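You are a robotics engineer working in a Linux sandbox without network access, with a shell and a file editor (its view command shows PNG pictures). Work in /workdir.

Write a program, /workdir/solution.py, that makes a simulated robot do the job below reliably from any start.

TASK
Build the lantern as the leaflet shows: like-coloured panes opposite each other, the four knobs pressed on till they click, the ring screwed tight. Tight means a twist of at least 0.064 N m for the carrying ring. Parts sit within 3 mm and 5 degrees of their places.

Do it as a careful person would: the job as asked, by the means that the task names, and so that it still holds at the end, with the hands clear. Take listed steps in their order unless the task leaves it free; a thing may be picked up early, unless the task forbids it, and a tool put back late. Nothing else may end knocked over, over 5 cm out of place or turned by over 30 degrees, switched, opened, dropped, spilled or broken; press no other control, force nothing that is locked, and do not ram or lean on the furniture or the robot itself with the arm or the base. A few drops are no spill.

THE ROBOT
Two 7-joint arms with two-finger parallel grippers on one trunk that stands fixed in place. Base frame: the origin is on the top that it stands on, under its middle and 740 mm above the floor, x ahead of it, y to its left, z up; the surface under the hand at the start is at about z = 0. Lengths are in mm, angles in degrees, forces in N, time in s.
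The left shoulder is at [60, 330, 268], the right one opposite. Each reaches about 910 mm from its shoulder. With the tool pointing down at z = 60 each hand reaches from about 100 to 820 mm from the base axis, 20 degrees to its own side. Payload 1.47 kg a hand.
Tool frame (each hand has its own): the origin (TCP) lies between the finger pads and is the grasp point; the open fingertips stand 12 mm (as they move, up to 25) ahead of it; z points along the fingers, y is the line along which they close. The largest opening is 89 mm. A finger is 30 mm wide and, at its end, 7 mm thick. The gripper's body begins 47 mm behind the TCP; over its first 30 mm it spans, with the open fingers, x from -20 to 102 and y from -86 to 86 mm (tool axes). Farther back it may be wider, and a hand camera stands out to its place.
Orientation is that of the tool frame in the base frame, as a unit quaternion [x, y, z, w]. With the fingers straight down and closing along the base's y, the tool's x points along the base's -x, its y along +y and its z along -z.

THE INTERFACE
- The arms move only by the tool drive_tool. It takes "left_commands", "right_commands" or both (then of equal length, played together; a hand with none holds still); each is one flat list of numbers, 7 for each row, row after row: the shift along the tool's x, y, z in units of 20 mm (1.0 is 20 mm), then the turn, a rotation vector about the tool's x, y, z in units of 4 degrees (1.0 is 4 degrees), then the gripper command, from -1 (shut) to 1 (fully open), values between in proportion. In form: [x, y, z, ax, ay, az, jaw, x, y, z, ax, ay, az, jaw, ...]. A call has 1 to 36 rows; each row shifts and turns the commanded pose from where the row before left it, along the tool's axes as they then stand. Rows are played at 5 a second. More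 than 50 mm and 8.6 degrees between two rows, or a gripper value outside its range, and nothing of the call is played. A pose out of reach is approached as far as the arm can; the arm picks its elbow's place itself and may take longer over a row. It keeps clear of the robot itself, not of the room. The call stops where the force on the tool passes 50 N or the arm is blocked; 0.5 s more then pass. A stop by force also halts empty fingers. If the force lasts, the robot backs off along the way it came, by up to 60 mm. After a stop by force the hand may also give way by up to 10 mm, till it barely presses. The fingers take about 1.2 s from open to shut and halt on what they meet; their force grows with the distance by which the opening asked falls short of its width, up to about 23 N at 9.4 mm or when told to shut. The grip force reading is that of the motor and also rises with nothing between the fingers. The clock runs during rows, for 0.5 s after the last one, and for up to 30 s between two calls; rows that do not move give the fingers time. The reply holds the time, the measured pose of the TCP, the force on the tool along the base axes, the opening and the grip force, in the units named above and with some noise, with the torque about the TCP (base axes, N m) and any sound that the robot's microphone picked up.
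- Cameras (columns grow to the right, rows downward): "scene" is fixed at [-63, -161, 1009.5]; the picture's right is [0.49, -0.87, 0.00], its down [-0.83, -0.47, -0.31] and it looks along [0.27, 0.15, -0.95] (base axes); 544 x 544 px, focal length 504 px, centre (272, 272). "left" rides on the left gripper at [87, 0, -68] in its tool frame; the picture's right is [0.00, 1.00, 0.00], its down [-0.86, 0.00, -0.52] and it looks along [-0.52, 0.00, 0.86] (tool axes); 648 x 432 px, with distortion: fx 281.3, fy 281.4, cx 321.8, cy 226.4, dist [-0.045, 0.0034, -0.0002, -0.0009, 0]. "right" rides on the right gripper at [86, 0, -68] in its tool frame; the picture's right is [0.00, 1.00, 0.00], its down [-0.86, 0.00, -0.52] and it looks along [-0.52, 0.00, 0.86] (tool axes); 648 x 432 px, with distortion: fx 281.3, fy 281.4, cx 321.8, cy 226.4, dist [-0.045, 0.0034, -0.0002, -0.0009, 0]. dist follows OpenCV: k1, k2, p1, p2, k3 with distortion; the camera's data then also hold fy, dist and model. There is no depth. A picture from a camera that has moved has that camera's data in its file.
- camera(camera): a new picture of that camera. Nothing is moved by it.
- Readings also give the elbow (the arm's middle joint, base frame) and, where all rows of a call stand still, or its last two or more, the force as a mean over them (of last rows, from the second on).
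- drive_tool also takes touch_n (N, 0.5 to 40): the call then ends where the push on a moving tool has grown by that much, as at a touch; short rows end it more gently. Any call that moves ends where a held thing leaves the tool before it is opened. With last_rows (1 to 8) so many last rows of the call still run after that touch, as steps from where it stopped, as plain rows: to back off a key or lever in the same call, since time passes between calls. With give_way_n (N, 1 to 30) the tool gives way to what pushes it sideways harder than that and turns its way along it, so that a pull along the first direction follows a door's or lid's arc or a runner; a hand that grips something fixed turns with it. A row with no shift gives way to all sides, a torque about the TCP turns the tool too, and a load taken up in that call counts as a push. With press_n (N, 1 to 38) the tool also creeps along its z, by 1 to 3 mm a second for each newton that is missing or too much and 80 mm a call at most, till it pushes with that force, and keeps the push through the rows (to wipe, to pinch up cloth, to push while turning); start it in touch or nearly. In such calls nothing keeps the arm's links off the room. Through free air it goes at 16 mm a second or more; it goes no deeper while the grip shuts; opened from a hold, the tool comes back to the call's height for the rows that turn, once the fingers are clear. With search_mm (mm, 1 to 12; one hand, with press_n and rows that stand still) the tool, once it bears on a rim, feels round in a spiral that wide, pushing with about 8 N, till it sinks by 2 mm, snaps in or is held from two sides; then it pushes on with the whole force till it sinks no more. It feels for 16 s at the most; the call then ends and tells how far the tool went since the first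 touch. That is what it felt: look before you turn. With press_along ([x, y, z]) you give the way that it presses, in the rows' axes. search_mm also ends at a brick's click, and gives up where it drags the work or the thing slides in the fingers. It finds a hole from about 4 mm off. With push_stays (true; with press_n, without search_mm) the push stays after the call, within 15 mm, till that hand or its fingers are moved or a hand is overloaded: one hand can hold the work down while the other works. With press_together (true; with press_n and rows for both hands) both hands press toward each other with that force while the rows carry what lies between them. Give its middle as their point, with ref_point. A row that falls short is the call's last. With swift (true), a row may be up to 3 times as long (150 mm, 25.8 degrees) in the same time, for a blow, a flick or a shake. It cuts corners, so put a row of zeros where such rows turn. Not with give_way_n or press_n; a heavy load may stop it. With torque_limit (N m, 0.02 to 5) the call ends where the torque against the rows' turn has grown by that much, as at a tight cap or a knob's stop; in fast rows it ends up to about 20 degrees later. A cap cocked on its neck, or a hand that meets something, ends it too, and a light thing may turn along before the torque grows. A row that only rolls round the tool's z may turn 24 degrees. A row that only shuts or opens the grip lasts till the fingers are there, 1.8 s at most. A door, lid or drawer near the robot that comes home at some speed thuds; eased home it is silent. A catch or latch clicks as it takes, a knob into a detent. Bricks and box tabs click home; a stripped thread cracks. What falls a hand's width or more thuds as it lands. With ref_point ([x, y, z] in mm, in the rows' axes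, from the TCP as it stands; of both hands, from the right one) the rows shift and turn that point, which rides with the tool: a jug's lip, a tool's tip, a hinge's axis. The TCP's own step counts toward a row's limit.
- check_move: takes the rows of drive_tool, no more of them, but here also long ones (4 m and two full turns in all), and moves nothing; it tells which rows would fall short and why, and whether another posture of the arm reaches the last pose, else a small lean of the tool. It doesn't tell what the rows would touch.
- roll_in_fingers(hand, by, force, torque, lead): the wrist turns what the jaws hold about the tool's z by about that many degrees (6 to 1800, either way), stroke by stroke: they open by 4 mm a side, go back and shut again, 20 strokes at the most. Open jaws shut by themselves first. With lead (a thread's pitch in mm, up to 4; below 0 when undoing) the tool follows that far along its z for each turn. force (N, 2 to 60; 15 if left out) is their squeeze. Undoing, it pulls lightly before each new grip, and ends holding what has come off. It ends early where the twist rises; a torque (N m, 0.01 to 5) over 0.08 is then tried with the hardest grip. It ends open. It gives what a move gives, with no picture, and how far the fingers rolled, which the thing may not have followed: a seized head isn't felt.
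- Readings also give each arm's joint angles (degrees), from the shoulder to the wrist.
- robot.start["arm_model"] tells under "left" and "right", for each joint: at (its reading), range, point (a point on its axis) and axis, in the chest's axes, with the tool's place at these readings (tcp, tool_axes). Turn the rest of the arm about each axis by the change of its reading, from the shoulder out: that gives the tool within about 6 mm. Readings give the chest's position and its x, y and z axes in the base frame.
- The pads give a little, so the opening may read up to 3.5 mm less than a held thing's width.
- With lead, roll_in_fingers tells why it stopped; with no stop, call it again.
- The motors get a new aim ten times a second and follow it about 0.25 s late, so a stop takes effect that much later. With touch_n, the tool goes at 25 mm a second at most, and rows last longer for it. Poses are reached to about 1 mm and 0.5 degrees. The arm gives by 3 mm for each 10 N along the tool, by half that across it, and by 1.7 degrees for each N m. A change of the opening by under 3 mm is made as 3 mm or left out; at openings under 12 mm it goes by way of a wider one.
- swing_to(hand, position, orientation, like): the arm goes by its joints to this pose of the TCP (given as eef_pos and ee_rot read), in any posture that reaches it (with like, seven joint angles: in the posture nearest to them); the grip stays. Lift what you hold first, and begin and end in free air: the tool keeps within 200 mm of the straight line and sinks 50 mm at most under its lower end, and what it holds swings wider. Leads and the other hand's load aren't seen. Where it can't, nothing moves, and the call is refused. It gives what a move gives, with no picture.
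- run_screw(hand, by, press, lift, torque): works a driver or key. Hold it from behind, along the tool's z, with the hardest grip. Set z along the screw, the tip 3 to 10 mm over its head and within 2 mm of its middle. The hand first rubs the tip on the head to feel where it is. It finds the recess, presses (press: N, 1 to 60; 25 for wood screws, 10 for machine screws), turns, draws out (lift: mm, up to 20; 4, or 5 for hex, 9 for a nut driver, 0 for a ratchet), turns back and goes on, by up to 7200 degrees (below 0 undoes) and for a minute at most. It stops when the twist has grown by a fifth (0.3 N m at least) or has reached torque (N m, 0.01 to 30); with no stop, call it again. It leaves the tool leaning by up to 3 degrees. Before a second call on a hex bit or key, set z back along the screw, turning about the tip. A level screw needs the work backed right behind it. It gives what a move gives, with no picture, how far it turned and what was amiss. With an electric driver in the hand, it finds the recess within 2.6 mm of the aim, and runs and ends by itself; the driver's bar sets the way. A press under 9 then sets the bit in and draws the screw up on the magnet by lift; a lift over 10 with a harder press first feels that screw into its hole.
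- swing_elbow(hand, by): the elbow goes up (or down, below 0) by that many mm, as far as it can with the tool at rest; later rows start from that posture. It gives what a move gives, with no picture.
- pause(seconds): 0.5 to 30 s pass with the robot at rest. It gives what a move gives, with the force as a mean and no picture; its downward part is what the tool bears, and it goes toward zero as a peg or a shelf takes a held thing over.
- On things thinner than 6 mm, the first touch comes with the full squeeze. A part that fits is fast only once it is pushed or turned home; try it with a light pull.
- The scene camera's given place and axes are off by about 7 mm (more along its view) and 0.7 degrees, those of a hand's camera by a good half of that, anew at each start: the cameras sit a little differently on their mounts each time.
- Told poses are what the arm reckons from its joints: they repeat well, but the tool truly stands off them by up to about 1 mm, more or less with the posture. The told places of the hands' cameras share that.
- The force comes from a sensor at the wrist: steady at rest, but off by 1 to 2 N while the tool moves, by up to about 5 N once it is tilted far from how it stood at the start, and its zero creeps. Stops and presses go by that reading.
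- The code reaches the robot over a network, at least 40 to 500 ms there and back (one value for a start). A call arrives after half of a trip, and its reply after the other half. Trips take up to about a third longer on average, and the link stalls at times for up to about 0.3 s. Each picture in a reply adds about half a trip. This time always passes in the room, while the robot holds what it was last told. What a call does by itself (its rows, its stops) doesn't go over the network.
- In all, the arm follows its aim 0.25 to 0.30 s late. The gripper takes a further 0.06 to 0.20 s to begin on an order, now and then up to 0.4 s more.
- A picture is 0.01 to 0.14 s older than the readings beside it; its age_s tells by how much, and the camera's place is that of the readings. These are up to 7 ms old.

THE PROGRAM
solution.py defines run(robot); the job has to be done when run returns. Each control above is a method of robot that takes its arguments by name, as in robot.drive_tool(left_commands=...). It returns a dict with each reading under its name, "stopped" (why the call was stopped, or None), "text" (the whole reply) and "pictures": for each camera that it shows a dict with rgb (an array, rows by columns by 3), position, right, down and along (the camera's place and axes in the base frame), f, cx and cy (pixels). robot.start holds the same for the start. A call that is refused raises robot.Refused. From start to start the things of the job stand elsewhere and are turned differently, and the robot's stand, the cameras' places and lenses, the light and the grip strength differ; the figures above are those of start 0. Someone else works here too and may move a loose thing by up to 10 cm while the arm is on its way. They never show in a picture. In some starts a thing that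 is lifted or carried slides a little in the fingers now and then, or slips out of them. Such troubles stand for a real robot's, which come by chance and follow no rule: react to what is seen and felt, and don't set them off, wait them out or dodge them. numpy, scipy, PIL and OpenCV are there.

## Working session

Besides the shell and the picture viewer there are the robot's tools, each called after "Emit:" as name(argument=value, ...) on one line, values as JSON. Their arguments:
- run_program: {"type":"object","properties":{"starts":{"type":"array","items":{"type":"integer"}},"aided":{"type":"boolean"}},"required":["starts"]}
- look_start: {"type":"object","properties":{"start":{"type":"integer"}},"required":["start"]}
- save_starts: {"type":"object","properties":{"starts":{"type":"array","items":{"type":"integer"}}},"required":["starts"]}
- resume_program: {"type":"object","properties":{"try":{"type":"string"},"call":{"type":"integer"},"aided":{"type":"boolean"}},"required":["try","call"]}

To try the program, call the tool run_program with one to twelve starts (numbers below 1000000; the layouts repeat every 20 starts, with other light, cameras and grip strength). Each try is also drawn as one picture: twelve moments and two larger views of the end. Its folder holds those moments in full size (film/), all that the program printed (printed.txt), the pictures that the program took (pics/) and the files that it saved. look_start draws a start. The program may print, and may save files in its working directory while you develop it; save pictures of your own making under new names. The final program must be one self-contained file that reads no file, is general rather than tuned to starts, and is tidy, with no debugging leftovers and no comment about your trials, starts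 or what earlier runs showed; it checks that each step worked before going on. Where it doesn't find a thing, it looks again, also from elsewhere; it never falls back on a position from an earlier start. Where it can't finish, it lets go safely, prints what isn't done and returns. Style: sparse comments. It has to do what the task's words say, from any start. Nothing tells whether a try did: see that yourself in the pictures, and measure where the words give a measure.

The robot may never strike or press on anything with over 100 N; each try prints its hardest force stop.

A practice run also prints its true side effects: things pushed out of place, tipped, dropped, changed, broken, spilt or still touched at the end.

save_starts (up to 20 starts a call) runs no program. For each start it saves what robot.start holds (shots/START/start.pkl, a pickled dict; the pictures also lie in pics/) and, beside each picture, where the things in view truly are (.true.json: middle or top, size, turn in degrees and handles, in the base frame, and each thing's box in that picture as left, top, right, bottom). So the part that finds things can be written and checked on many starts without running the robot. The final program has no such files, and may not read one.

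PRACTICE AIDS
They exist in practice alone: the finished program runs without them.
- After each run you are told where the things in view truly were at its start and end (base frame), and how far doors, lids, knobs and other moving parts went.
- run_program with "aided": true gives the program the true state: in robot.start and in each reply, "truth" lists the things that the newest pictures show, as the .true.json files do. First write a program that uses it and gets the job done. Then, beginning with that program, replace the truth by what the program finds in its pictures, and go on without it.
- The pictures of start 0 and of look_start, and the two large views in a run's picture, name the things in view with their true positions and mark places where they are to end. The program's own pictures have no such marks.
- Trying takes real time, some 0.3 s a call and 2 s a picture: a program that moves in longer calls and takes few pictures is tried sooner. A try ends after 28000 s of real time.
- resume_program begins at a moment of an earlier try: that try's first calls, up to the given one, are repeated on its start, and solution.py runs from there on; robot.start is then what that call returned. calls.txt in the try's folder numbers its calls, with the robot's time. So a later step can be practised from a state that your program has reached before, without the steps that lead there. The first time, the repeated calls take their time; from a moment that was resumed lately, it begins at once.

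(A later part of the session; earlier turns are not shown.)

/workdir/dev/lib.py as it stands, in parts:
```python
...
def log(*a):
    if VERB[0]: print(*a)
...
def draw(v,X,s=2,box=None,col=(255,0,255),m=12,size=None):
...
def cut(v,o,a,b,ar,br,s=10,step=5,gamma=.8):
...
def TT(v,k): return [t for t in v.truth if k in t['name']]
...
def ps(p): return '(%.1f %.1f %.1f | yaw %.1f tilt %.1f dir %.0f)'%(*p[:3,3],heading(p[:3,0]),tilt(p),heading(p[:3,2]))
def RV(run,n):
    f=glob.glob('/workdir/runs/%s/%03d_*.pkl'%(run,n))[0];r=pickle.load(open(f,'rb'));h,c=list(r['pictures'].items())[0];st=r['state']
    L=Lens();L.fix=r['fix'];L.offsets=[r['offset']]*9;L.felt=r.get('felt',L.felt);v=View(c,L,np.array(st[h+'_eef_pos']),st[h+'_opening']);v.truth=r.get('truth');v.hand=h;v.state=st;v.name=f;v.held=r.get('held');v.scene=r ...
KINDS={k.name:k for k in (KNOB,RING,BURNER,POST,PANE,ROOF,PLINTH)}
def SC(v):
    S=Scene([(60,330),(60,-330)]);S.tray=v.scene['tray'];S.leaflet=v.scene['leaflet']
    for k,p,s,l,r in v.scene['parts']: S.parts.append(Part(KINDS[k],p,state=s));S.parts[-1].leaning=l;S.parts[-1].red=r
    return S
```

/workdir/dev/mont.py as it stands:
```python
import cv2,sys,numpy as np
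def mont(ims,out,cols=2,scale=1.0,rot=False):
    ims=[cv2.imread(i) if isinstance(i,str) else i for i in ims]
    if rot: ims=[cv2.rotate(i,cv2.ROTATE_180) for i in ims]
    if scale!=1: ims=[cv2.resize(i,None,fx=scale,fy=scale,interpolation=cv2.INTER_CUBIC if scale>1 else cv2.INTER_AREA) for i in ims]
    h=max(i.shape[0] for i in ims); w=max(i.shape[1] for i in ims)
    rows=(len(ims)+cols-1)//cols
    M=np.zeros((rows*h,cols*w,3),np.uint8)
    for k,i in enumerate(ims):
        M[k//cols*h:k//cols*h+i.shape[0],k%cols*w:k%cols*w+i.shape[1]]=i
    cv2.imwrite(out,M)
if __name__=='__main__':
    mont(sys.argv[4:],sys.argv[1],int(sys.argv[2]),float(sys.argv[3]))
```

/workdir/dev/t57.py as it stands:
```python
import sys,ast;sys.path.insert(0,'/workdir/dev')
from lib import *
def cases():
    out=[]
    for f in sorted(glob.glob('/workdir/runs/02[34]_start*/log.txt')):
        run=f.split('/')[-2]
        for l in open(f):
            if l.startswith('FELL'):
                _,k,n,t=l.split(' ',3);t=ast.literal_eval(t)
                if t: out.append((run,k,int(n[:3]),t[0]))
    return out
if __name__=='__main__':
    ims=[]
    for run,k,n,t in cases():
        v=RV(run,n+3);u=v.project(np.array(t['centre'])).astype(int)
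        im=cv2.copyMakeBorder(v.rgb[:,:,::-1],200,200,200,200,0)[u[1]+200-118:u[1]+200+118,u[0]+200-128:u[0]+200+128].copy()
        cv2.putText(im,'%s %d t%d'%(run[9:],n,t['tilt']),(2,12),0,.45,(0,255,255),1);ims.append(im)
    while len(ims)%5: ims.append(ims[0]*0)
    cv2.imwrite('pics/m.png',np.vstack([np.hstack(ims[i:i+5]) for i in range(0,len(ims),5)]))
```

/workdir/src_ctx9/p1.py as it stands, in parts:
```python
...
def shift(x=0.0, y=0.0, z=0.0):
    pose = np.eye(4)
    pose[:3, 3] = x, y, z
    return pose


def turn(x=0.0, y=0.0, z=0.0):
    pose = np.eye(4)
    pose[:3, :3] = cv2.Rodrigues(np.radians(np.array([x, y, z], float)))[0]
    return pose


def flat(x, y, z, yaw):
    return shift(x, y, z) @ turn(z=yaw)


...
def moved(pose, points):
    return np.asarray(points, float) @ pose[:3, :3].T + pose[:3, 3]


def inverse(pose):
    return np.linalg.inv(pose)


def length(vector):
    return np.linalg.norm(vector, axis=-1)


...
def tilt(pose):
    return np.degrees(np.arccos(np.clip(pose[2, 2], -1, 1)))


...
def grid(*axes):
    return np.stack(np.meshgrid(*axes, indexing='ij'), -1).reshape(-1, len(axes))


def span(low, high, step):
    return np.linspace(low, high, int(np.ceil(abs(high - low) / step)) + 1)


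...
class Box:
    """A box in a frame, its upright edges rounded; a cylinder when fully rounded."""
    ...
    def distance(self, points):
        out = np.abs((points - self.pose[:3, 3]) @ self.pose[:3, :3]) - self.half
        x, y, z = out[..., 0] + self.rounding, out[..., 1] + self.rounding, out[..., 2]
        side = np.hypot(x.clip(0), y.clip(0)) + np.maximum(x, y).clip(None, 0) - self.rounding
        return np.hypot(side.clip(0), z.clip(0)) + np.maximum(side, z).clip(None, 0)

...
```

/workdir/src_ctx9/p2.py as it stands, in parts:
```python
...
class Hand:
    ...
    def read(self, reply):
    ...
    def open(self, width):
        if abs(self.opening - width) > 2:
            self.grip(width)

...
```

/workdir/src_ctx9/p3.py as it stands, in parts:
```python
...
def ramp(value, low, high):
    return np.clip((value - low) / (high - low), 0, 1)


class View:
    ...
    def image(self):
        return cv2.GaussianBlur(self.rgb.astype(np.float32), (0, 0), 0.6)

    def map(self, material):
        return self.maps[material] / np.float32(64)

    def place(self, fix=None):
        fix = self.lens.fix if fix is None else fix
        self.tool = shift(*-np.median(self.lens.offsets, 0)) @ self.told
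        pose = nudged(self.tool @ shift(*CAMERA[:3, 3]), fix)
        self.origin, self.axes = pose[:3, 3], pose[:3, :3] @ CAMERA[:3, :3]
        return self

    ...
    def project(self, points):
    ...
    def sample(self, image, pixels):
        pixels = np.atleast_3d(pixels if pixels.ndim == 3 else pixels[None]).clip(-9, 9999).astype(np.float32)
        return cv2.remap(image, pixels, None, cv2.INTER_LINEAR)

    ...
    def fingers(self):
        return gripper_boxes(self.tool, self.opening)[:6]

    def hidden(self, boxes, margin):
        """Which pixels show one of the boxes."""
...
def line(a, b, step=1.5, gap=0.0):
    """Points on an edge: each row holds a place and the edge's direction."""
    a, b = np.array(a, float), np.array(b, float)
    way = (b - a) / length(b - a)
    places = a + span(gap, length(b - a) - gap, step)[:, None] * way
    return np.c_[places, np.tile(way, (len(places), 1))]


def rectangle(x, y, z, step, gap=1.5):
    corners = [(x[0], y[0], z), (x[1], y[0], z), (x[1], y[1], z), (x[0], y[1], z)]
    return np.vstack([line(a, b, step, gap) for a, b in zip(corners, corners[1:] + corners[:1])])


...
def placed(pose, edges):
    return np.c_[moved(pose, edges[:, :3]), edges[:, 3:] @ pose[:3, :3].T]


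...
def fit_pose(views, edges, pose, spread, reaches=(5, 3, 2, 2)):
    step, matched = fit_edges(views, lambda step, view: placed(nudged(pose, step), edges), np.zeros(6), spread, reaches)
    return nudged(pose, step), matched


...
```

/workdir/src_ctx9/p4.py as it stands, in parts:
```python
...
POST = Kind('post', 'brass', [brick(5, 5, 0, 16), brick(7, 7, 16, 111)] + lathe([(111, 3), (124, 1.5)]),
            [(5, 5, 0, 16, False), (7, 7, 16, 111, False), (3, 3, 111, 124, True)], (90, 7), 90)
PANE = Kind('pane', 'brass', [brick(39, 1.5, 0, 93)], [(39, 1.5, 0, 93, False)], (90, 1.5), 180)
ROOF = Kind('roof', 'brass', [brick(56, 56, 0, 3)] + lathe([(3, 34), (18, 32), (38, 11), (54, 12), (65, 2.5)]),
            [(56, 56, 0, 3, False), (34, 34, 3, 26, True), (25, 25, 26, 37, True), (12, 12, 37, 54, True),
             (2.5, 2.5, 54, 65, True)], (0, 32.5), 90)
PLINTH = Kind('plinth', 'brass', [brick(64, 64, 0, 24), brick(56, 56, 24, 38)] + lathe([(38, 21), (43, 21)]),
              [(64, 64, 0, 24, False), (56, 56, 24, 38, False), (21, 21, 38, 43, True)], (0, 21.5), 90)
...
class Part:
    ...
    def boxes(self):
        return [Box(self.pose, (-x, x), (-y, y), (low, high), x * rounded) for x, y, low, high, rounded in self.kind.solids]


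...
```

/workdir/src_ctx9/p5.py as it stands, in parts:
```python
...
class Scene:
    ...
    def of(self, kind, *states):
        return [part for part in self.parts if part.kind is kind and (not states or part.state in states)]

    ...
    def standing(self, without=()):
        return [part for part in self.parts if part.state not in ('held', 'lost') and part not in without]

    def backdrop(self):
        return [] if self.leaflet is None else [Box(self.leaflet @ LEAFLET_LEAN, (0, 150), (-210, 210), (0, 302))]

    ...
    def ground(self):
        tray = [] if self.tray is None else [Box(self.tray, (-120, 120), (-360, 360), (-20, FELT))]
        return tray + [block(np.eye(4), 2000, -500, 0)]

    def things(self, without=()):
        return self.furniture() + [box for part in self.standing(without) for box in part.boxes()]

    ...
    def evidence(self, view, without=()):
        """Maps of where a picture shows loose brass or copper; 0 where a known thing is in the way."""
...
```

View /workdir/pics/m.png

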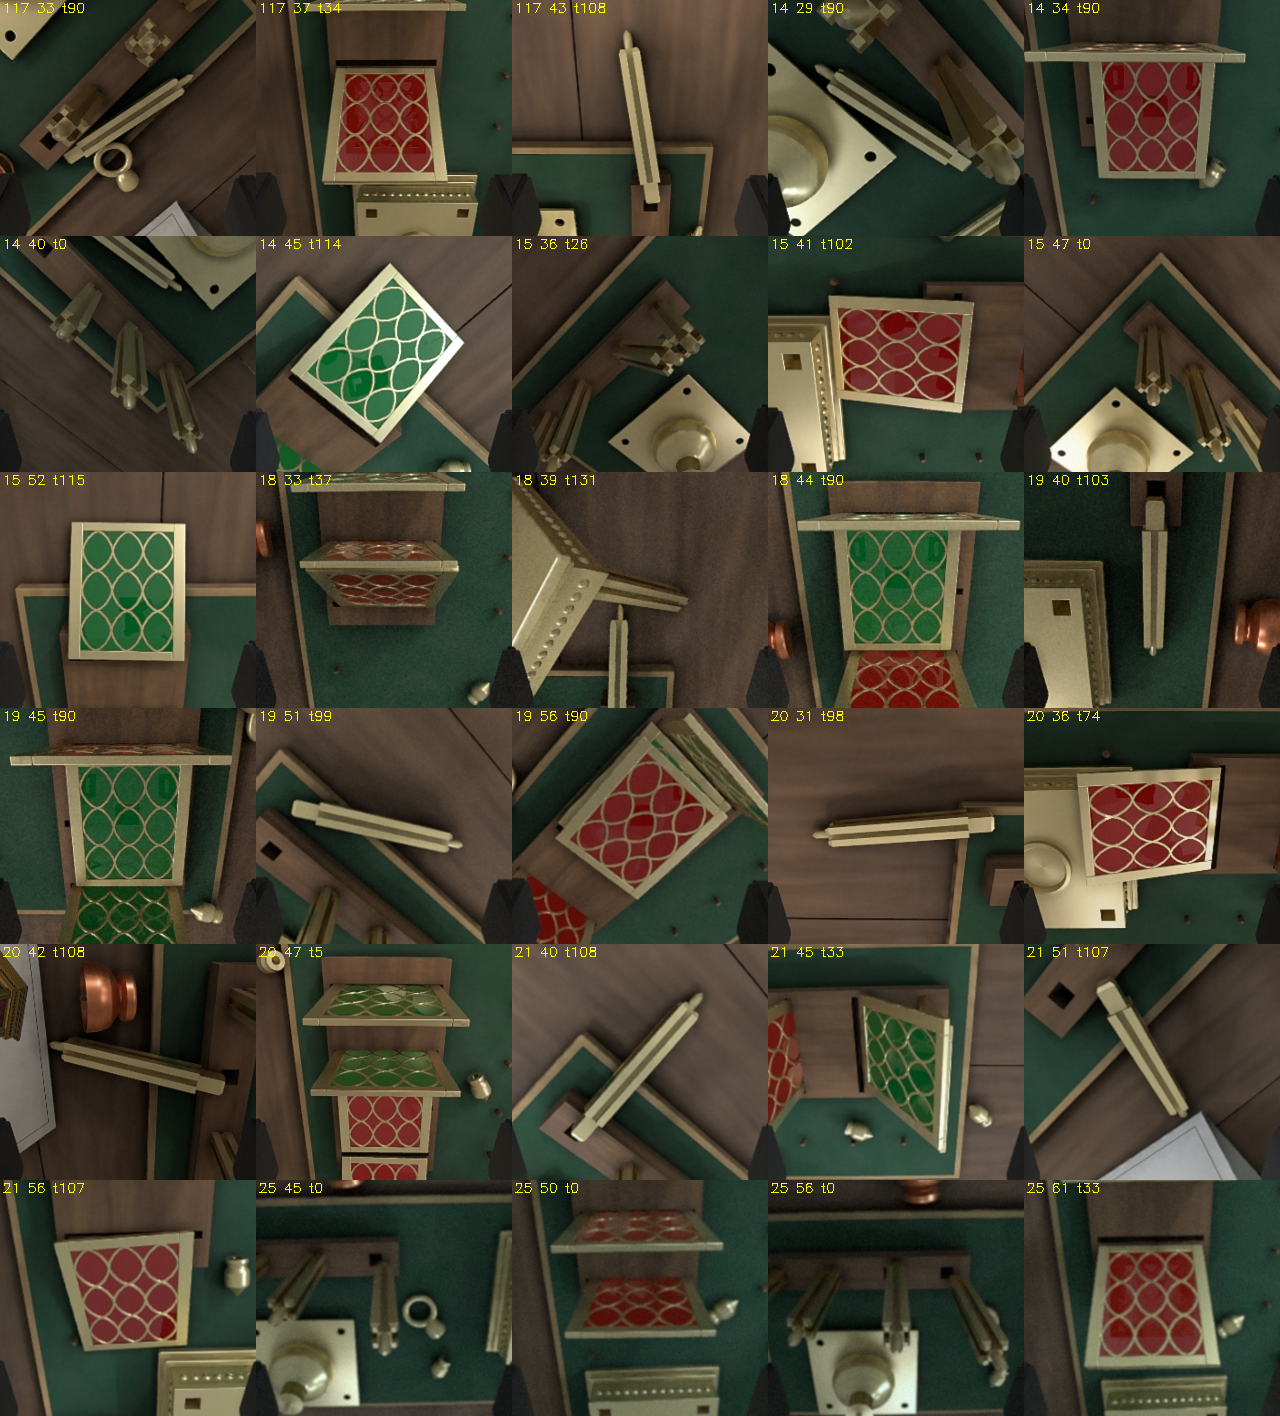

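```bash
cd /workdir; cat > dev/t58.py <<'E'
import sys;sys.path.insert(0,'/workdir/dev')
from lib import *
from t57 import cases
print(cv2.__version__)
ims=[]
for run,n,c,yaw,tl in (('023_start15',55,(319,-366,21),-1,115),('023_start15',44,(319,-131,30),0,-102),('023_start14',48,(325,-370,20),0,114)):
    v=RV(run,n);p=flat(*c,yaw)@turn(x=tl)@shift(z=-46.5)
    y=1.5*np.sign(moved(inverse(p),v.origin)[1])
    E=np.vstack([line((x,y,2),(x,y,91),3) for x in (39,-39)]+[line((-37,y,z),(37,y,z),3) for z in (0,93)])
    p,m=fit_pose([v],E,p,[2,2,2,2,2,2],(4,3,2,2));print(ps(p),m)
    ims.append(cut(v,moved(p,[0,y,0]),p[:3,0],p[:3,2],(-43,43),(-4,97),s=5,step=10))
cv2.imwrite('pics/m.png',np.hstack(ims))
for run,k,n,t in cases():
    if k=='pane':
        v=RV(run,n);u=v.project(np.array(t['centre'])).astype(int)
        im=v.image[u[1]-6:u[1]+7,u[0]-6:u[0]+7].reshape(-1,3);L=np.log(im+4);tone=np.c_[L[:,0]-L[:,1],L[:,2]-L[:,1],L[:,1]]-v.lens.felt
        print(run,t['name'][:5],t['tilt'],np.median(tone,0))
E
python3 dev/t58.py
```

```text
4.12.0
(320.5 -324.5 41.8 | yaw -1.0 tilt 115.6 dir -91) 0.8947368421052632
(319.1 -177.1 40.7 | yaw -0.2 tilt 102.3 dir 90) 0.8947368421052632
(325.3 -327.4 40.2 | yaw 0.1 tilt 114.0 dir -90) 0.9473684210526315
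023_start117 red j 34 [ 1.98 -0.12 -0.95]
023_start14 red j 90 [ 1.31  0.19 -0.27]
023_start14 green 114 [-0.22 -0.23  0.43]
023_start15 red j 102 [ 1.37  0.19 -0.36]
023_start15 green 115 [-0.02 -0.13  0.65]
023_start18 red j 37 [ 1.95 -0.06 -1.25]
023_start18 green 90 [-0.47 -0.36  0.3 ]
023_start19 green 90 [-0.31 -0.27  0.33]
023_start19 red j 90 [ 1.31  0.2  -0.3 ]
023_start20 red j 74 [ 1.33  0.21 -0.23]
023_start20 green 5 [ 0.25 -0.48  0.07]
023_start21 green 33 [-0.04 -0.17  0.24]
023_start21 red j 107 [ 1.22  0.2  -0.13]
023_start25 red j 0 [0.52 0.01 0.66]
023_start25 red j 33 [ 1.78 -0.09 -0.74]
```

View /workdir/pics/m.png

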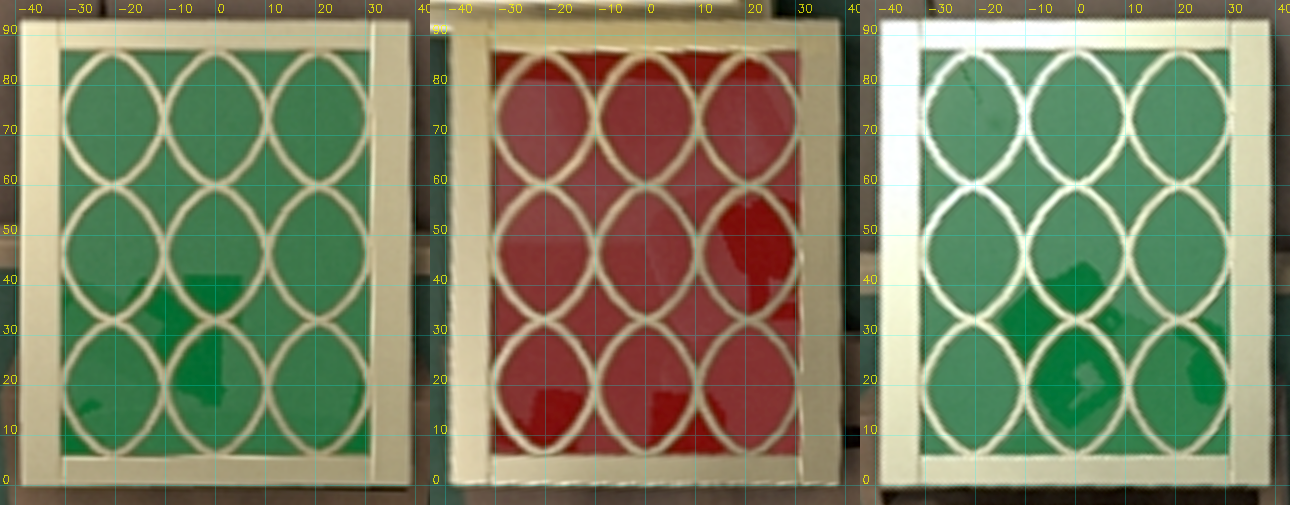

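```bash
cd /workdir; cat > dev/hunt.py <<'E'
def oval(x, z, y):
    angle = np.radians(np.r_[25:70:20, 115:160:20, 205:250:20, 295:340:20])
    return np.c_[x + 8.5 * np.cos(angle), np.full(12, y), z + 11.3 * np.sin(angle), -8.5 * np.sin(angle), np.zeros(12), 11.3 * np.cos(angle)] / [1, 1, 1, 10, 10, 10]

def upright_rectangle(x, y, low, high, step):
    return placed(turn(x=90), rectangle((-x, x), (low, high), -y, step))

PANE_FACE_EDGES = np.vstack([upright_rectangle(39, 1.5, 0, 93, 4), upright_rectangle(31, 1.5, 6, 87, 4)] + [oval(20.67 * i, 46.5 + 27 * j, 1.2) for i in (-1, 0, 1) for j in (-1, 0, 1)])
POST_SIDE_EDGES = np.vstack([placed(turn(z=yaw), edge) for yaw in range(0, 360, 90) for edge in (
    line((7, 7, 19), (7, 7, 105), 6), line((7, 2, 19), (7, 2, 105), 8), line((7, -2, 19), (7, -2, 105), 8), line((7, -6, 16), (7, 6, 16), 1.5),
    line((5, 5, 3), (5, 5, 13), 1.2), line((4.6, -3.5, 0.4), (4.6, 3.5, 0.4), 1.2), line((7, 2.6, 108), (7, 6.4, 108), 1.5), line((7, -2.6, 108), (7, -6.4, 108), 1.5))])
SKETCH = {POST: line((0, 0, 6), (0, 0, 114), 7), PANE: np.vstack([upright_rectangle(35, 0, 3, 90, 12), PANE_FACE_EDGES[-108::3] * [1, 0, 1, 1, 1, 1]])}

def edge_field(view, weight):
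    """For each pixel the strength of its edge, and that times the cosine and sine of twice its direction."""
    levels = np.log(view.image + 12)
    dx, dy = (cv2.Sobel(levels, -1, *order) / 8 for order in ((1, 0), (0, 1)))
    xx, yy, xy = (dx * dx).sum(2), (dy * dy).sum(2), (dx * dy).sum(2)
    strength = weight * ramp(np.sqrt(xx + yy), 0.03, 0.13)
    return (np.dstack([xx + yy, yy - xx, -2 * xy]) * (strength / (xx + yy + 1e-9))[..., None]).astype(np.float32)

def hunt(S, views, part, place, seed=0):
    kind = part.kind
    rng = np.random.default_rng(seed)
    plates = [p for p in S.standing() if p.kind in (PLINTH, ROOF)]
    known = S.bases + S.backdrop() + [box for p in S.standing(plates) for box in p.boxes()]
    fields = {}
    for view in views:
        weight = ~view.hidden(known + view.fingers(), 3) * (1 - 0.4 * view.hidden([b for p in plates for b in p.boxes()], 2))
        brass = cv2.dilate(ramp(view.map('gold'), 0, 0.7).astype(np.float32), np.ones((5, 5), np.uint8))
        fields[view] = edge_field(view, weight * (0.5 + 0.5 * brass))
    corner = np.r_[place[:2] - 220, -12]
    cells = grid(*[np.arange(0, size, 4) for size in (440, 440, 184)]) + corner
    free = np.min([box.distance(cells) for box in S.ground() + S.things()], 0)
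    sketch = SKETCH[kind] - np.r_[kind.middle, 0, 0, 0]
    def blurred(sigma): return {view: cv2.GaussianBlur(field, (0, 0), sigma) for view, field in fields.items()}
    def score(middles, turns, maps):
        points = np.einsum('nij,pj->npi', turns, sketch[:, :3]) + middles[:, None]
        ways = np.einsum('nij,pj->npi', turns, sketch[:, 3:])
        total = 0
        for view, field in maps.items():
            pixels = view.project(points)
            seen, rate = (points - view.origin) @ view.axes, ways @ view.axes
            u, v = np.moveaxis(rate[..., :2] * seen[..., 2:] - seen[..., :2] * rate[..., 2:], -1, 0)
            energy, cos, sin = np.moveaxis(view.sample(field, pixels), -1, 0)
            total = total + (0.3 * energy + (cos * (u * u - v * v) + sin * 2 * u * v) / (u * u + v * v + 1e-9)).mean(1)
        index = np.round((points - corner) / 4).astype(int)
        room = free[np.ravel_multi_index(np.moveaxis(index, -1, 0), (110, 110, 46), mode='clip')] - kind.half[1]
        return total / len(maps) - 0.06 * (-2 - room).clip(0, 8).mean(1) - 0.004 * (room.min(1) - 6).clip(0)
    maps = blurred(8 if kind is PANE else 4)
    usable = np.flatnonzero((free > 0) & (free < 65) & (cells[:, 2] < 105) & (length(cells[:, :2] - place[:2]) < 200))
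    density = sum(np.sqrt(view.sample(field[..., 0].copy(), view.project(cells[usable]).reshape(-1, 1, 2)[:len(usable) // 100 * 100].reshape(-1, 100, 2)).ravel()) for view, field in maps.items()) ** 8
    middles = cells[usable[rng.choice(len(density), 20000, p=density / density.sum())]]
    turns = Rotation.random(len(middles), rng).as_matrix()
    maps = blurred(5)
    best = np.argsort(-score(middles, turns, maps))[:200]
    middles, turns = middles[best], turns[best]
    for size, count in zip(np.geomspace(9, 1.2, 18), np.geomspace(200, 12, 18).astype(int)):
        maps = blurred(max(2.5 if kind is POST else 1.2, size * 0.55))
        tries = 3000 // count
        steps = rng.normal(size=(count, tries, 6)) * size * rng.uniform(0, 1.3, (count, tries, 1)) * (np.arange(tries) > 0)[:, None]
        steps = steps.reshape(-1, 6)
        base = np.repeat(turns[:count], tries, 0)
        middles = np.repeat(middles[:count], tries, 0) + np.einsum('nij,nj->ni', base, steps[:, :3] * ((0.6, 0.6, 2) if kind is POST else 1))
        turns = base @ Rotation.from_rotvec(steps[:, 3:], degrees=True).as_matrix()
        scores = score(middles, turns, maps).reshape(count, tries)
        best = (np.arange(count) * tries + scores.argmax(1))[np.argsort(-scores.max(1))]
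        middles, turns = middles[best], turns[best]
    poses = []
    for middle, matrix in zip(middles, turns):
        pose = shift(*middle); pose[:3, :3] = matrix
        poses.append(pose @ shift(*-kind.middle))
    return poses, np.sort(scores.max(1))[::-1], fields
E
cat > dev/t59.py <<'E'
import sys;sys.path.insert(0,'/workdir/dev')
from lib import *
from t57 import cases
exec(open('/workdir/dev/hunt.py').read())
ims=[]
for i,(run,k,n,t) in enumerate(cases()):
    if k!=sys.argv[1]: continue
    vs=[RV(run,n+j) for j in range(3)];S=SC(vs[0]);S.parts=[p for p in S.parts if p.state!='held']
    lost=[p for p in S.of(KINDS[k],'lost')];part=min(lost,key=lambda p:length(p.middle[:2]-t['centre'][:2]))
    t0=time.time();P,sc,F=hunt(S,vs,part,part.middle)
    T=[x for v in vs for x in TT(v,k)];m=moved(P[0],part.kind.middle);tt=min(T,key=lambda x:length(m-x['centre']))
    print(run,n,'%.1fs'%(time.time()-t0),'score',sc[[0,5,-1]],'d',m-t['centre'],'tilt %.0f/%d'%(tilt(P[0]),t['tilt']),'' if tt['centre']==t['centre'] else 'other %s'%(m-tt['centre']),flush=True)
    v=vs[0];u=v.project(np.array(t['centre'])).astype(int);im=draw(v,placed(P[0],SKETCH[part.kind]),1)
    im=cv2.copyMakeBorder(im,200,200,200,200,0)[u[1]+200-128:u[1]+200+128,u[0]+200-128:u[0]+200+128].copy()
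    cv2.putText(im,'%s %d'%(run[9:],n),(2,12),0,.45,(0,255,255),1);ims.append(im)
while len(ims)%5: ims.append(ims[0]*0)
cv2.imwrite('pics/m_%s.png'%sys.argv[1],np.vstack([np.hstack(ims[i:i+5]) for i in range(0,len(ims),5)]))
E
export OMP_NUM_THREADS=1; python3 dev/t59.py post > /tmp/a.txt 2>&1 & python3 dev/t59.py pane > /tmp/b.txt 2>&1; wait; cat /tmp/a.txt /tmp/b.txt
```

```text
023_start117 33 4.9s score [0.83 0.83 0.83] d [  23.19 -193.93  -11.94] tilt 91/90 
023_start117 43 4.7s score [0.94 0.94 0.94] d [ 1.28 -1.33  9.83] tilt 60/108 
023_start14 29 4.6s score [0.86 0.82 0.82] d [ 90.79 -43.96  -0.96] tilt 90/90 other [ 45.79 -50.96 -59.96]
023_start14 40 4.6s score [0.87 0.87 0.81] d [ 47.86 -96.72 -75.99] tilt 90/0 other [ 45.86 -52.72 -59.99]
023_start15 36 4.1s score [0.83 0.83 0.83] d [ 45.7  -16.48 -65.96] tilt 90/26 other [ 45.7   13.52 -59.96]
023_start15 47 4.3s score [0.81 0.81 0.8 ] d [-97.18  35.16 -59.99] tilt 90/0 
023_start18 39 3.7s score [0.88 0.88 0.88] d [-13.05 -86.79 -10.14] tilt 119/131 other [ 5.95 -1.79  2.86]
023_start19 40 3.1s score [0.92 0.92 0.92] d [-5.75  5.66  1.94] tilt 73/103 
023_start19 51 4.0s score [0.99 0.99 0.99] d [-1.56  5.39 13.52] tilt 62/99 
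023_start20 31 3.8s score [0.92 0.92 0.92] d [-2.33  8.18  5.9 ] tilt 109/98 
023_start20 42 4.1s score [0.92 0.92 0.92] d [ -20.12 -145.59   -2.95] tilt 90/108 other [  44.88 -101.59  -59.95]
023_start21 40 4.2s score [0.94 0.94 0.94] d [ 7.82 -0.01  4.96] tilt 116/108 
023_start21 51 3.9s score [0.98 0.98 0.98] d [ -3.1 146.7   8. ] tilt 62/107 other [ 2.9 -0.3  7. ]
023_start25 45 3.9s score [0.93 0.93 0.93] d [ 53.96 -69.68 -75.99] tilt 90/0 
023_start25 56 4.9s score [0.92 0.92 0.92] d [  43.84 -154.09  -75.98] tilt 90/0 other [  54.84 -102.09  -75.98]
023_start117 37 8.0s score [0.85 0.82 0.81] d [ 63.75 111.38 -25.75] tilt 88/34 other [ 64.75  88.38 -16.75]
023_start14 34 7.7s score [0.57 0.56 0.54] d [66.06 17.71 -0.93] tilt 104/90 
023_start14 45 7.1s score [0.72 0.72 0.71] d [ 0.99 -0.04  1.33] tilt 71/114 
023_start15 41 7.4s score [0.56 0.55 0.55] d [26.66 -4.49 25.23] tilt 148/102 
023_start15 52 7.1s score [0.72 0.72 0.71] d [ 1.22 -0.24  0.75] tilt 109/115 
023_start18 33 6.7s score [0.81 0.79 0.78] d [ 75.87 157.87 -35.24] tilt 91/37 
023_start18 44 7.1s score [0.83 0.8  0.79] d [60.84 12.98 12.16] tilt 90/90 
023_start19 45 7.5s score [0.72 0.58 0.57] d [-45.77 -78.22   6.94] tilt 70/90 other [-42.77 -27.22 -21.06]
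023_start19 56 7.2s score [0.65 0.64 0.63] d [40.64  9.4  18.77] tilt 106/90 other [35.64 17.4  21.77]
023_start20 36 7.7s score [0.57 0.55 0.53] d [37.16  0.67 10.18] tilt 113/74 
023_start20 47 7.5s score [0.86 0.82 0.82] d [ 63.88 184.96 -16.02] tilt 89/5 other [62.88 33.96 -0.02]
023_start21 45 8.3s score [0.76 0.71 0.69] d [ 18.06 -53.34 -32.31] tilt 77/33 other [ 21.06 -30.34 -23.31]
023_start21 56 7.7s score [0.85 0.81 0.8 ] d [ 61.27 -16.09  17.95] tilt 92/107 
023_start25 50 7.8s score [0.88 0.85 0.85] d [ 62.95 106.08 -15.11] tilt 92/0 
023_start25 61 8.2s score [0.87 0.86 0.84] d [ 66.19 -55.52 -26.23] tilt 92/33 other [ 64.19  22.48 -17.23]
```

```bash
cd /workdir; cat > dev/t60.py <<'E'
import sys;sys.path.insert(0,'/workdir/dev')
from lib import *
from t57 import cases
ims=[]
sel=[c for c in cases() if (c[0][9:],c[2]) in (('117',33),('14',40),('15',36),('20',42),('25',45),('14',45),('18',44),('20',47),('21',45),('117',37),('19',45),('18',33))]
for run,k,n,t in sel:
    v=RV(run,n+1);S=SC(v);u=v.project(np.array(t['centre'])).astype(int)
    L=np.log(v.image+4);red=L[...,0]-L[...,1]-v.lens.felt[0];blue=L[...,2]-L[...,1]-v.lens.felt[1]
    lo=np.minimum(L[...,0],L[...,1]);ridge=cv2.morphologyEx(lo,cv2.MORPH_TOPHAT,np.ones((5,5),np.uint8))
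    a=np.dstack([ramp(v.map('gold'),-.3,1)]*3)*255
    b=np.dstack([ramp(ridge,.05,.4),ramp(blue+0.3*red,-.08,-.25),ramp(red,.85,1.1)])*255
    for im in (v.rgb[:,:,::-1],a,b):
        im=cv2.copyMakeBorder(im.astype(np.uint8),200,200,200,200,0)[u[1]+200-100:u[1]+200+100,u[0]+200-108:u[0]+200+108].copy()
        cv2.putText(im,'%s %d'%(run[9:],n),(2,12),0,.45,(0,255,255),1);ims.append(im)
cv2.imwrite('pics/m.png',np.vstack([np.hstack(ims[i:i+6]) for i in range(0,len(ims),6)]))
E
python3 dev/t60.py
```

```text
(no output)
```

View /workdir/pics/m.png

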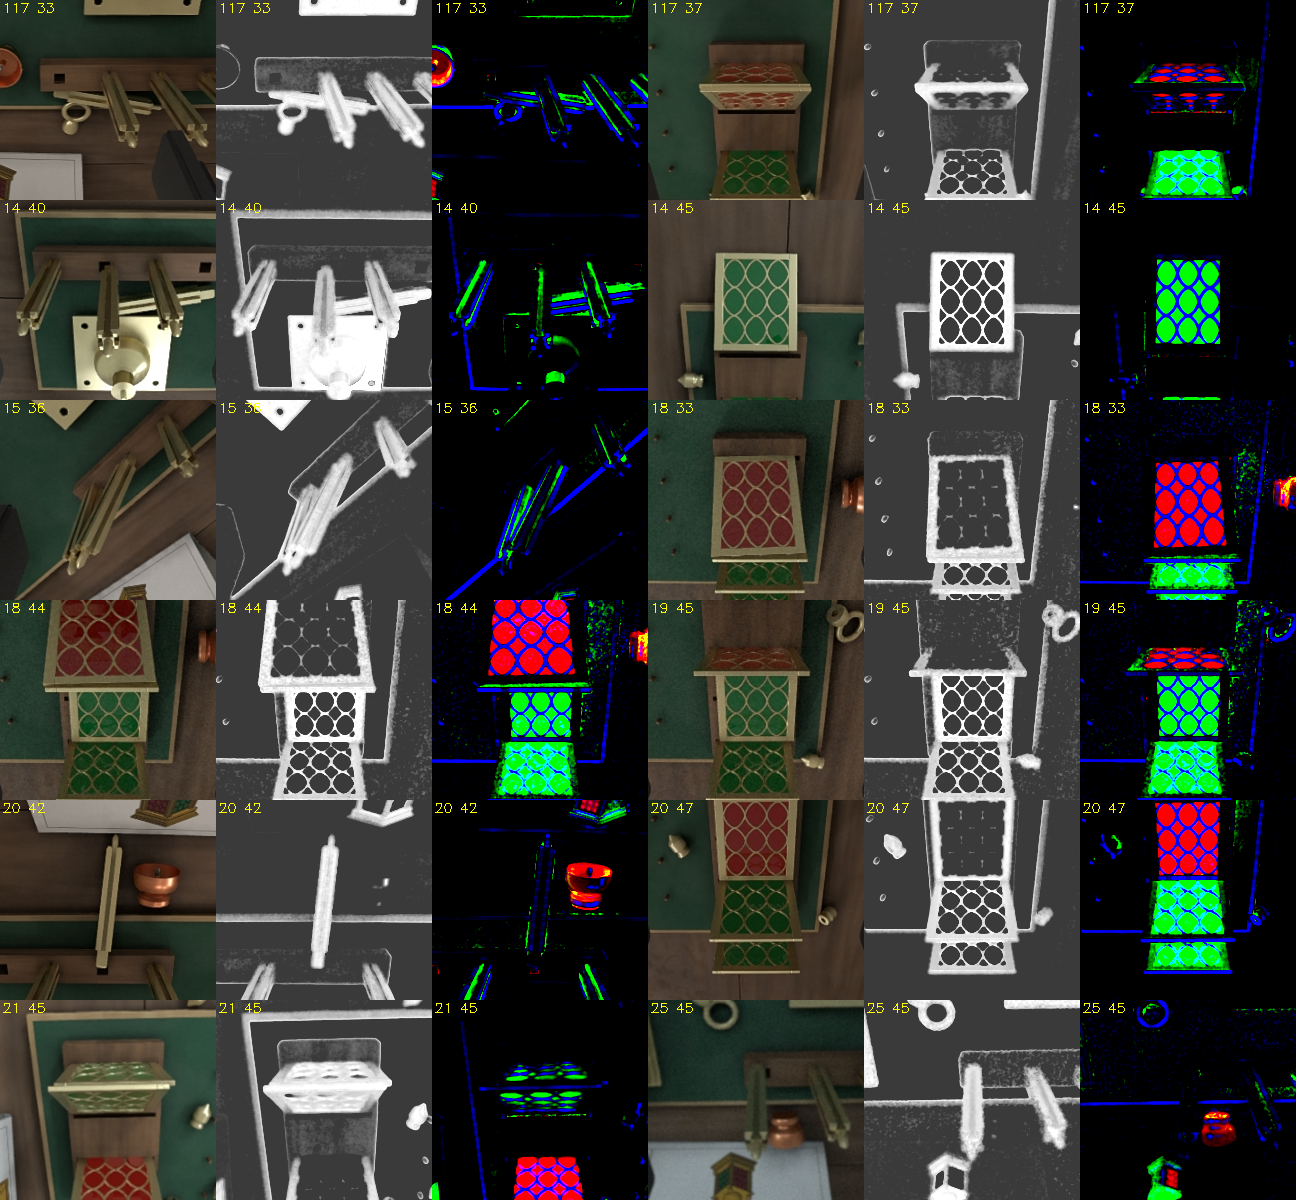

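```bash
cd /workdir; cat > dev/hunt.py <<'E'
def oval(x, z):
    angle = np.radians([25, 45, 65] + np.arange(0, 360, 90)[:, None]).ravel()
    places, ways = np.c_[8.5 * np.cos(angle) + x, 0 * angle + 1.2, 11.3 * np.sin(angle) + z], np.c_[-np.sin(angle), 0 * angle, 1.33 * np.cos(angle)]
    return np.c_[places, ways / length(ways)[:, None]]

def frame(x, y, low, high, step):
    return placed(turn(x=90), rectangle((-x, x), (low, high), -y, step))

PANE_FACE_EDGES = np.vstack([frame(39, 1.5, 0, 93, 4), frame(31, 1.5, 6, 87, 4)] + [oval(20.67 * i, 46.5 + 27 * j) for i in (-1, 0, 1) for j in (-1, 0, 1)])
POST_SIDE_EDGES = np.vstack([placed(turn(z=yaw), edge) for yaw in range(0, 360, 90) for edge in (
    line((7, 7, 19), (7, 7, 105), 6), line((7, 2, 19), (7, 2, 105), 8), line((7, -2, 19), (7, -2, 105), 8), line((7, -6, 16), (7, 6, 16), 1.5),
    line((5, 5, 3), (5, 5, 13), 1.2), line((4.6, -3.5, 0.4), (4.6, 3.5, 0.4), 1.2), line((7, 2.6, 108), (7, 6.4, 108), 1.5), line((7, -2.6, 108), (7, -6.4, 108), 1.5))])
# Points about a part's middle, each with the map that should show it: 0 brass, 1 glass.
SKETCH = {POST: grid([0], [0], span(-58, 58, 5), [0]),
          PANE: np.vstack([grid(span(-26, 26, 13), [0], span(-35, 35, 12), [1]), np.c_[frame(35, 0, -43.5, 43.5, 12)[:, :3], np.zeros(32)][:]])if 0 else None}
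_f=frame(35, 0, -43.5, 43.5, 12)[:, :3]
SKETCH[PANE]=np.vstack([grid(span(-26, 26, 13), [0], span(-35, 35, 12), [1]), np.c_[_f, np.zeros(len(_f))]])

def colour_maps(S, view, part):
    ev = S.evidence(view, [part])['brass']
    L=np.log(view.image+4);red=L[...,0]-L[...,1]-view.lens.felt[0];blue=L[...,2]-L[...,1]-view.lens.felt[1]
    glass = ramp(red,.85,1.1) if part.red else ramp(blue+0.3*red,-.06,-.2)*ramp(red,.45,.3)
    glass = cv2.morphologyEx((2*glass-1).astype(np.float32), cv2.MORPH_CLOSE, np.ones((5,5),np.uint8))
    known = S.bases + S.backdrop() + [box for p in S.standing([part]) for box in p.boxes()]
    shown = ~view.hidden(known+view.fingers(), 2)
    if part.kind is POST:
        tops=[Box(p.pose,(-53,53),(-53,53),(h,h)) for k,h in ((PLINTH,38),(ROOF,3)) for p in S.of(k) if p.state not in('held','lost')]
        others=[box for p in S.standing([part]+S.of(PLINTH)+S.of(ROOF)) for box in p.boxes()]+view.fingers()
        on=view.hidden(tops,0)&~view.hidden(others,2)
        g=cv2.GaussianBlur(ramp(np.abs(cv2.Laplacian(L[...,1],-1,ksize=3)),0.05,0.3),(0,0),1.5)
        ev=np.where(on,ramp(g,0.15,0.5)-0.4,ev)
    return np.dstack([ev, glass*shown]).astype(np.float32)

def hunt(S, views, part, place, seed=0):
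    kind = part.kind
    rng = np.random.default_rng(seed)
    fields = {view: colour_maps(S, view, part) for view in views}
    corner = np.r_[place[:2] - 220, -12]
    cells = grid(*[np.arange(0, size, 4) for size in (440, 440, 184)]) + corner
    free = np.min([box.distance(cells) for box in S.ground() + S.things([part])], 0)
    sketch, layer = SKETCH[kind][:, :3], SKETCH[kind][:, 3].astype(int)
    def blurred(sigma): return {view: cv2.GaussianBlur(field, (0, 0), sigma) for view, field in fields.items()}
    def score(middles, turns, maps):
        points = np.einsum('nij,pj->npi', turns, sketch) + middles[:, None]
        total = 0
        for view, field in maps.items():
            rays = middles - view.origin
            facing = np.abs(np.einsum('ni,nij->nj', rays, turns)) / length(rays)[:, None]
            area = np.sqrt(1.001 - facing[:, 2] ** 2) if kind is POST else facing[:, 1]
            total = total + (0.3 + 0.7 * area) * view.sample(field, view.project(points))[:, np.arange(len(layer)), layer].mean(1)
        index = np.round((points - corner) / 4).astype(int)
        room = free[np.ravel_multi_index(np.moveaxis(index, -1, 0), (110, 110, 46), mode='clip')] - kind.half[1]
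        return total / len(maps) - 0.1 * (-3 - room).clip(0, 8).mean(1) - 0.004 * (room.min(1) - 6).clip(0)
    usable = cells[(free > 0) & (free < 65) & (cells[:, 2] < 105) & (length(cells[:, :2] - place[:2]) < 200)]
    usable = usable[rng.integers(len(usable), size=(300, 1000))]
    density = np.exp(8 * np.mean([view.sample(field, view.project(usable))[..., layer[0]] for view, field in blurred(3).items()], 0)).ravel()
    middles = usable.reshape(-1, 3)[rng.choice(len(density), 20000, p=density / density.sum())]
    turns = Rotation.random(len(middles), rng).as_matrix()
    best = np.argsort(-score(middles, turns, blurred(4)))[:200]
    middles, turns = middles[best], turns[best]
    for size, count in zip(np.geomspace(9, 1.2, 18), np.geomspace(200, 12, 18).astype(int)):
        maps = blurred(max(3 if kind is POST else 1.5, size * 0.45))
        tries = 3000 // count
        steps = rng.normal(size=(count, tries, 6)) * size * rng.uniform(0, 1.3, (count, tries, 1)) * (np.arange(tries) > 0)[:, None]
        steps = steps.reshape(-1, 6)
        base = np.repeat(turns[:count], tries, 0)
        middles = np.repeat(middles[:count], tries, 0) + np.einsum('nij,nj->ni', base, steps[:, :3] * ((0.6, 0.6, 2) if kind is POST else 1))
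        turns = base @ Rotation.from_rotvec(steps[:, 3:], degrees=True).as_matrix()
        scores = score(middles, turns, maps).reshape(count, tries)
        best = (np.arange(count) * tries + scores.argmax(1))[np.argsort(-scores.max(1))]
        middles, turns = middles[best], turns[best]
    poses = []
    for middle, matrix in zip(middles, turns):
        pose = shift(*middle); pose[:3, :3] = matrix
        poses.append(pose @ shift(*-kind.middle))
    return poses, np.sort(scores.max(1))[::-1], fields
E
sed -i 's/^SKETCH = {POST: grid(\[0\], \[0\], span(-58, 58, 5), \[0\]),$/SKETCH = {POST: grid([0], [0], span(-58, 58, 5), [0])}/; /if 0 else None}/d' dev/hunt.py
sed -i 's/im=draw(v,placed(P\[0\],SKETCH\[part.kind\]),1)/im=draw(v,moved(P[0],SKETCH[part.kind][:,:3]+part.kind.middle),1)/' dev/t59.py
export OMP_NUM_THREADS=1; python3 dev/t59.py post > /tmp/a.txt 2>&1 & python3 dev/t59.py pane > /tmp/b.txt 2>&1; wait; cat /tmp/a.txt /tmp/b.txt
```

```text
023_start117 33 5.7s score [0.55 0.55 0.54] d [-1.48 -1.5   0.75] tilt 94/90 
023_start117 43 5.6s score [0.75 0.75 0.75] d [-0.16 -1.67  0.35] tilt 71/108 
023_start14 29 5.9s score [0.77 0.77 0.77] d [ 0.51 -1.84  4.19] tilt 91/90 
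023_start14 40 4.5s score [0.79 0.79 0.79] d [-42.49 -51.07 -71.58] tilt 91/0 other [ 0.51 -0.07  3.42]
023_start15 36 5.6s score [0.42 0.42 0.42] d [0.01 1.93 4.03] tilt 21/26 
023_start15 47 5.2s score [0.42 0.42 0.42] d [  -3.18 -122.08    9.52] tilt 23/0 other [-3.18  2.92  3.52]
023_start18 39 5.1s score [0.73 0.73 0.73] d [-104.17   37.71  -22.99] tilt 100/131 
023_start19 40 5.4s score [0.86 0.86 0.86] d [0.68 1.17 1.67] tilt 104/103 
023_start19 51 4.6s score [0.78 0.78 0.78] d [-1.1   2.4   0.43] tilt 80/99 
023_start20 31 4.6s score [0.77 0.77 0.77] d [-1.01 -2.19  1.56] tilt 80/98 
023_start20 42 4.4s score [0.68 0.68 0.68] d [-5.16  0.92  4.16] tilt 111/108 
023_start21 40 5.0s score [0.77 0.77 0.77] d [-2.53  0.13  4.57] tilt 111/108 
023_start21 51 4.7s score [0.76 0.76 0.76] d [-1.44 -0.78  2.82] tilt 71/107 
023_start25 45 4.6s score [0.54 0.54 0.54] d [-1.83  0.25 -2.02] tilt 178/0 
023_start25 56 4.5s score [0.47 0.47 0.47] d [-13.05 -50.98  -2.06] tilt 3/0 other [-2.05  1.02 -2.06]
023_start117 37 7.3s score [0. 0. 0.] d [165.39  38.92  33.  ] tilt 43/34 other [166.39  15.92  42.  ]
023_start14 34 6.6s score [0.67 0.67 0.66] d [0.27 0.69 0.98] tilt 89/90 
023_start14 45 6.0s score [0.63 0.63 0.63] d [ 0.67 -0.46  0.38] tilt 114/114 
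023_start15 41 6.8s score [0.69 0.69 0.69] d [ 0.14 -0.39  0.91] tilt 79/102 
023_start15 52 6.7s score [0.66 0.66 0.66] d [ 1.1  -0.59  0.06] tilt 65/115 
023_start18 33 6.7s score [0.27 0.   0.  ] d [-2.17 -2.1  -1.17] tilt 41/37 
023_start18 44 6.2s score [0.53 0.53 0.53] d [ 0.83 -1.23  2.67] tilt 88/90 
023_start19 45 6.2s score [0.67 0.67 0.67] d [0.51 0.01 0.44] tilt 89/90 
023_start19 56 6.4s score [0. 0. 0.] d [180.36  92.49  63.  ] tilt 45/90 other [179.36  -2.51  37.  ]
023_start20 36 5.7s score [0.51 0.51 0.51] d [-0.63 -0.33  0.54] tilt 75/74 
023_start20 47 5.9s score [0.68 0.68 0.67] d [ -0.55  53.45 -27.41] tilt 90/5 other [-0.55  0.45  0.59]
023_start21 45 5.9s score [0.3 0.3 0.3] d [ 0.58 -1.07  0.26] tilt 34/33 
023_start21 56 4.9s score [0.69 0.69 0.69] d [-0.74  0.87  0.65] tilt 73/107 
023_start25 50 5.5s score [0.01 0.   0.  ] d [  0.03 168.95  -7.82] tilt 85/0 
023_start25 61 5.4s score [0.32 0.32 0.  ] d [ 0.51 -0.19 -0.69] tilt 147/33 
```

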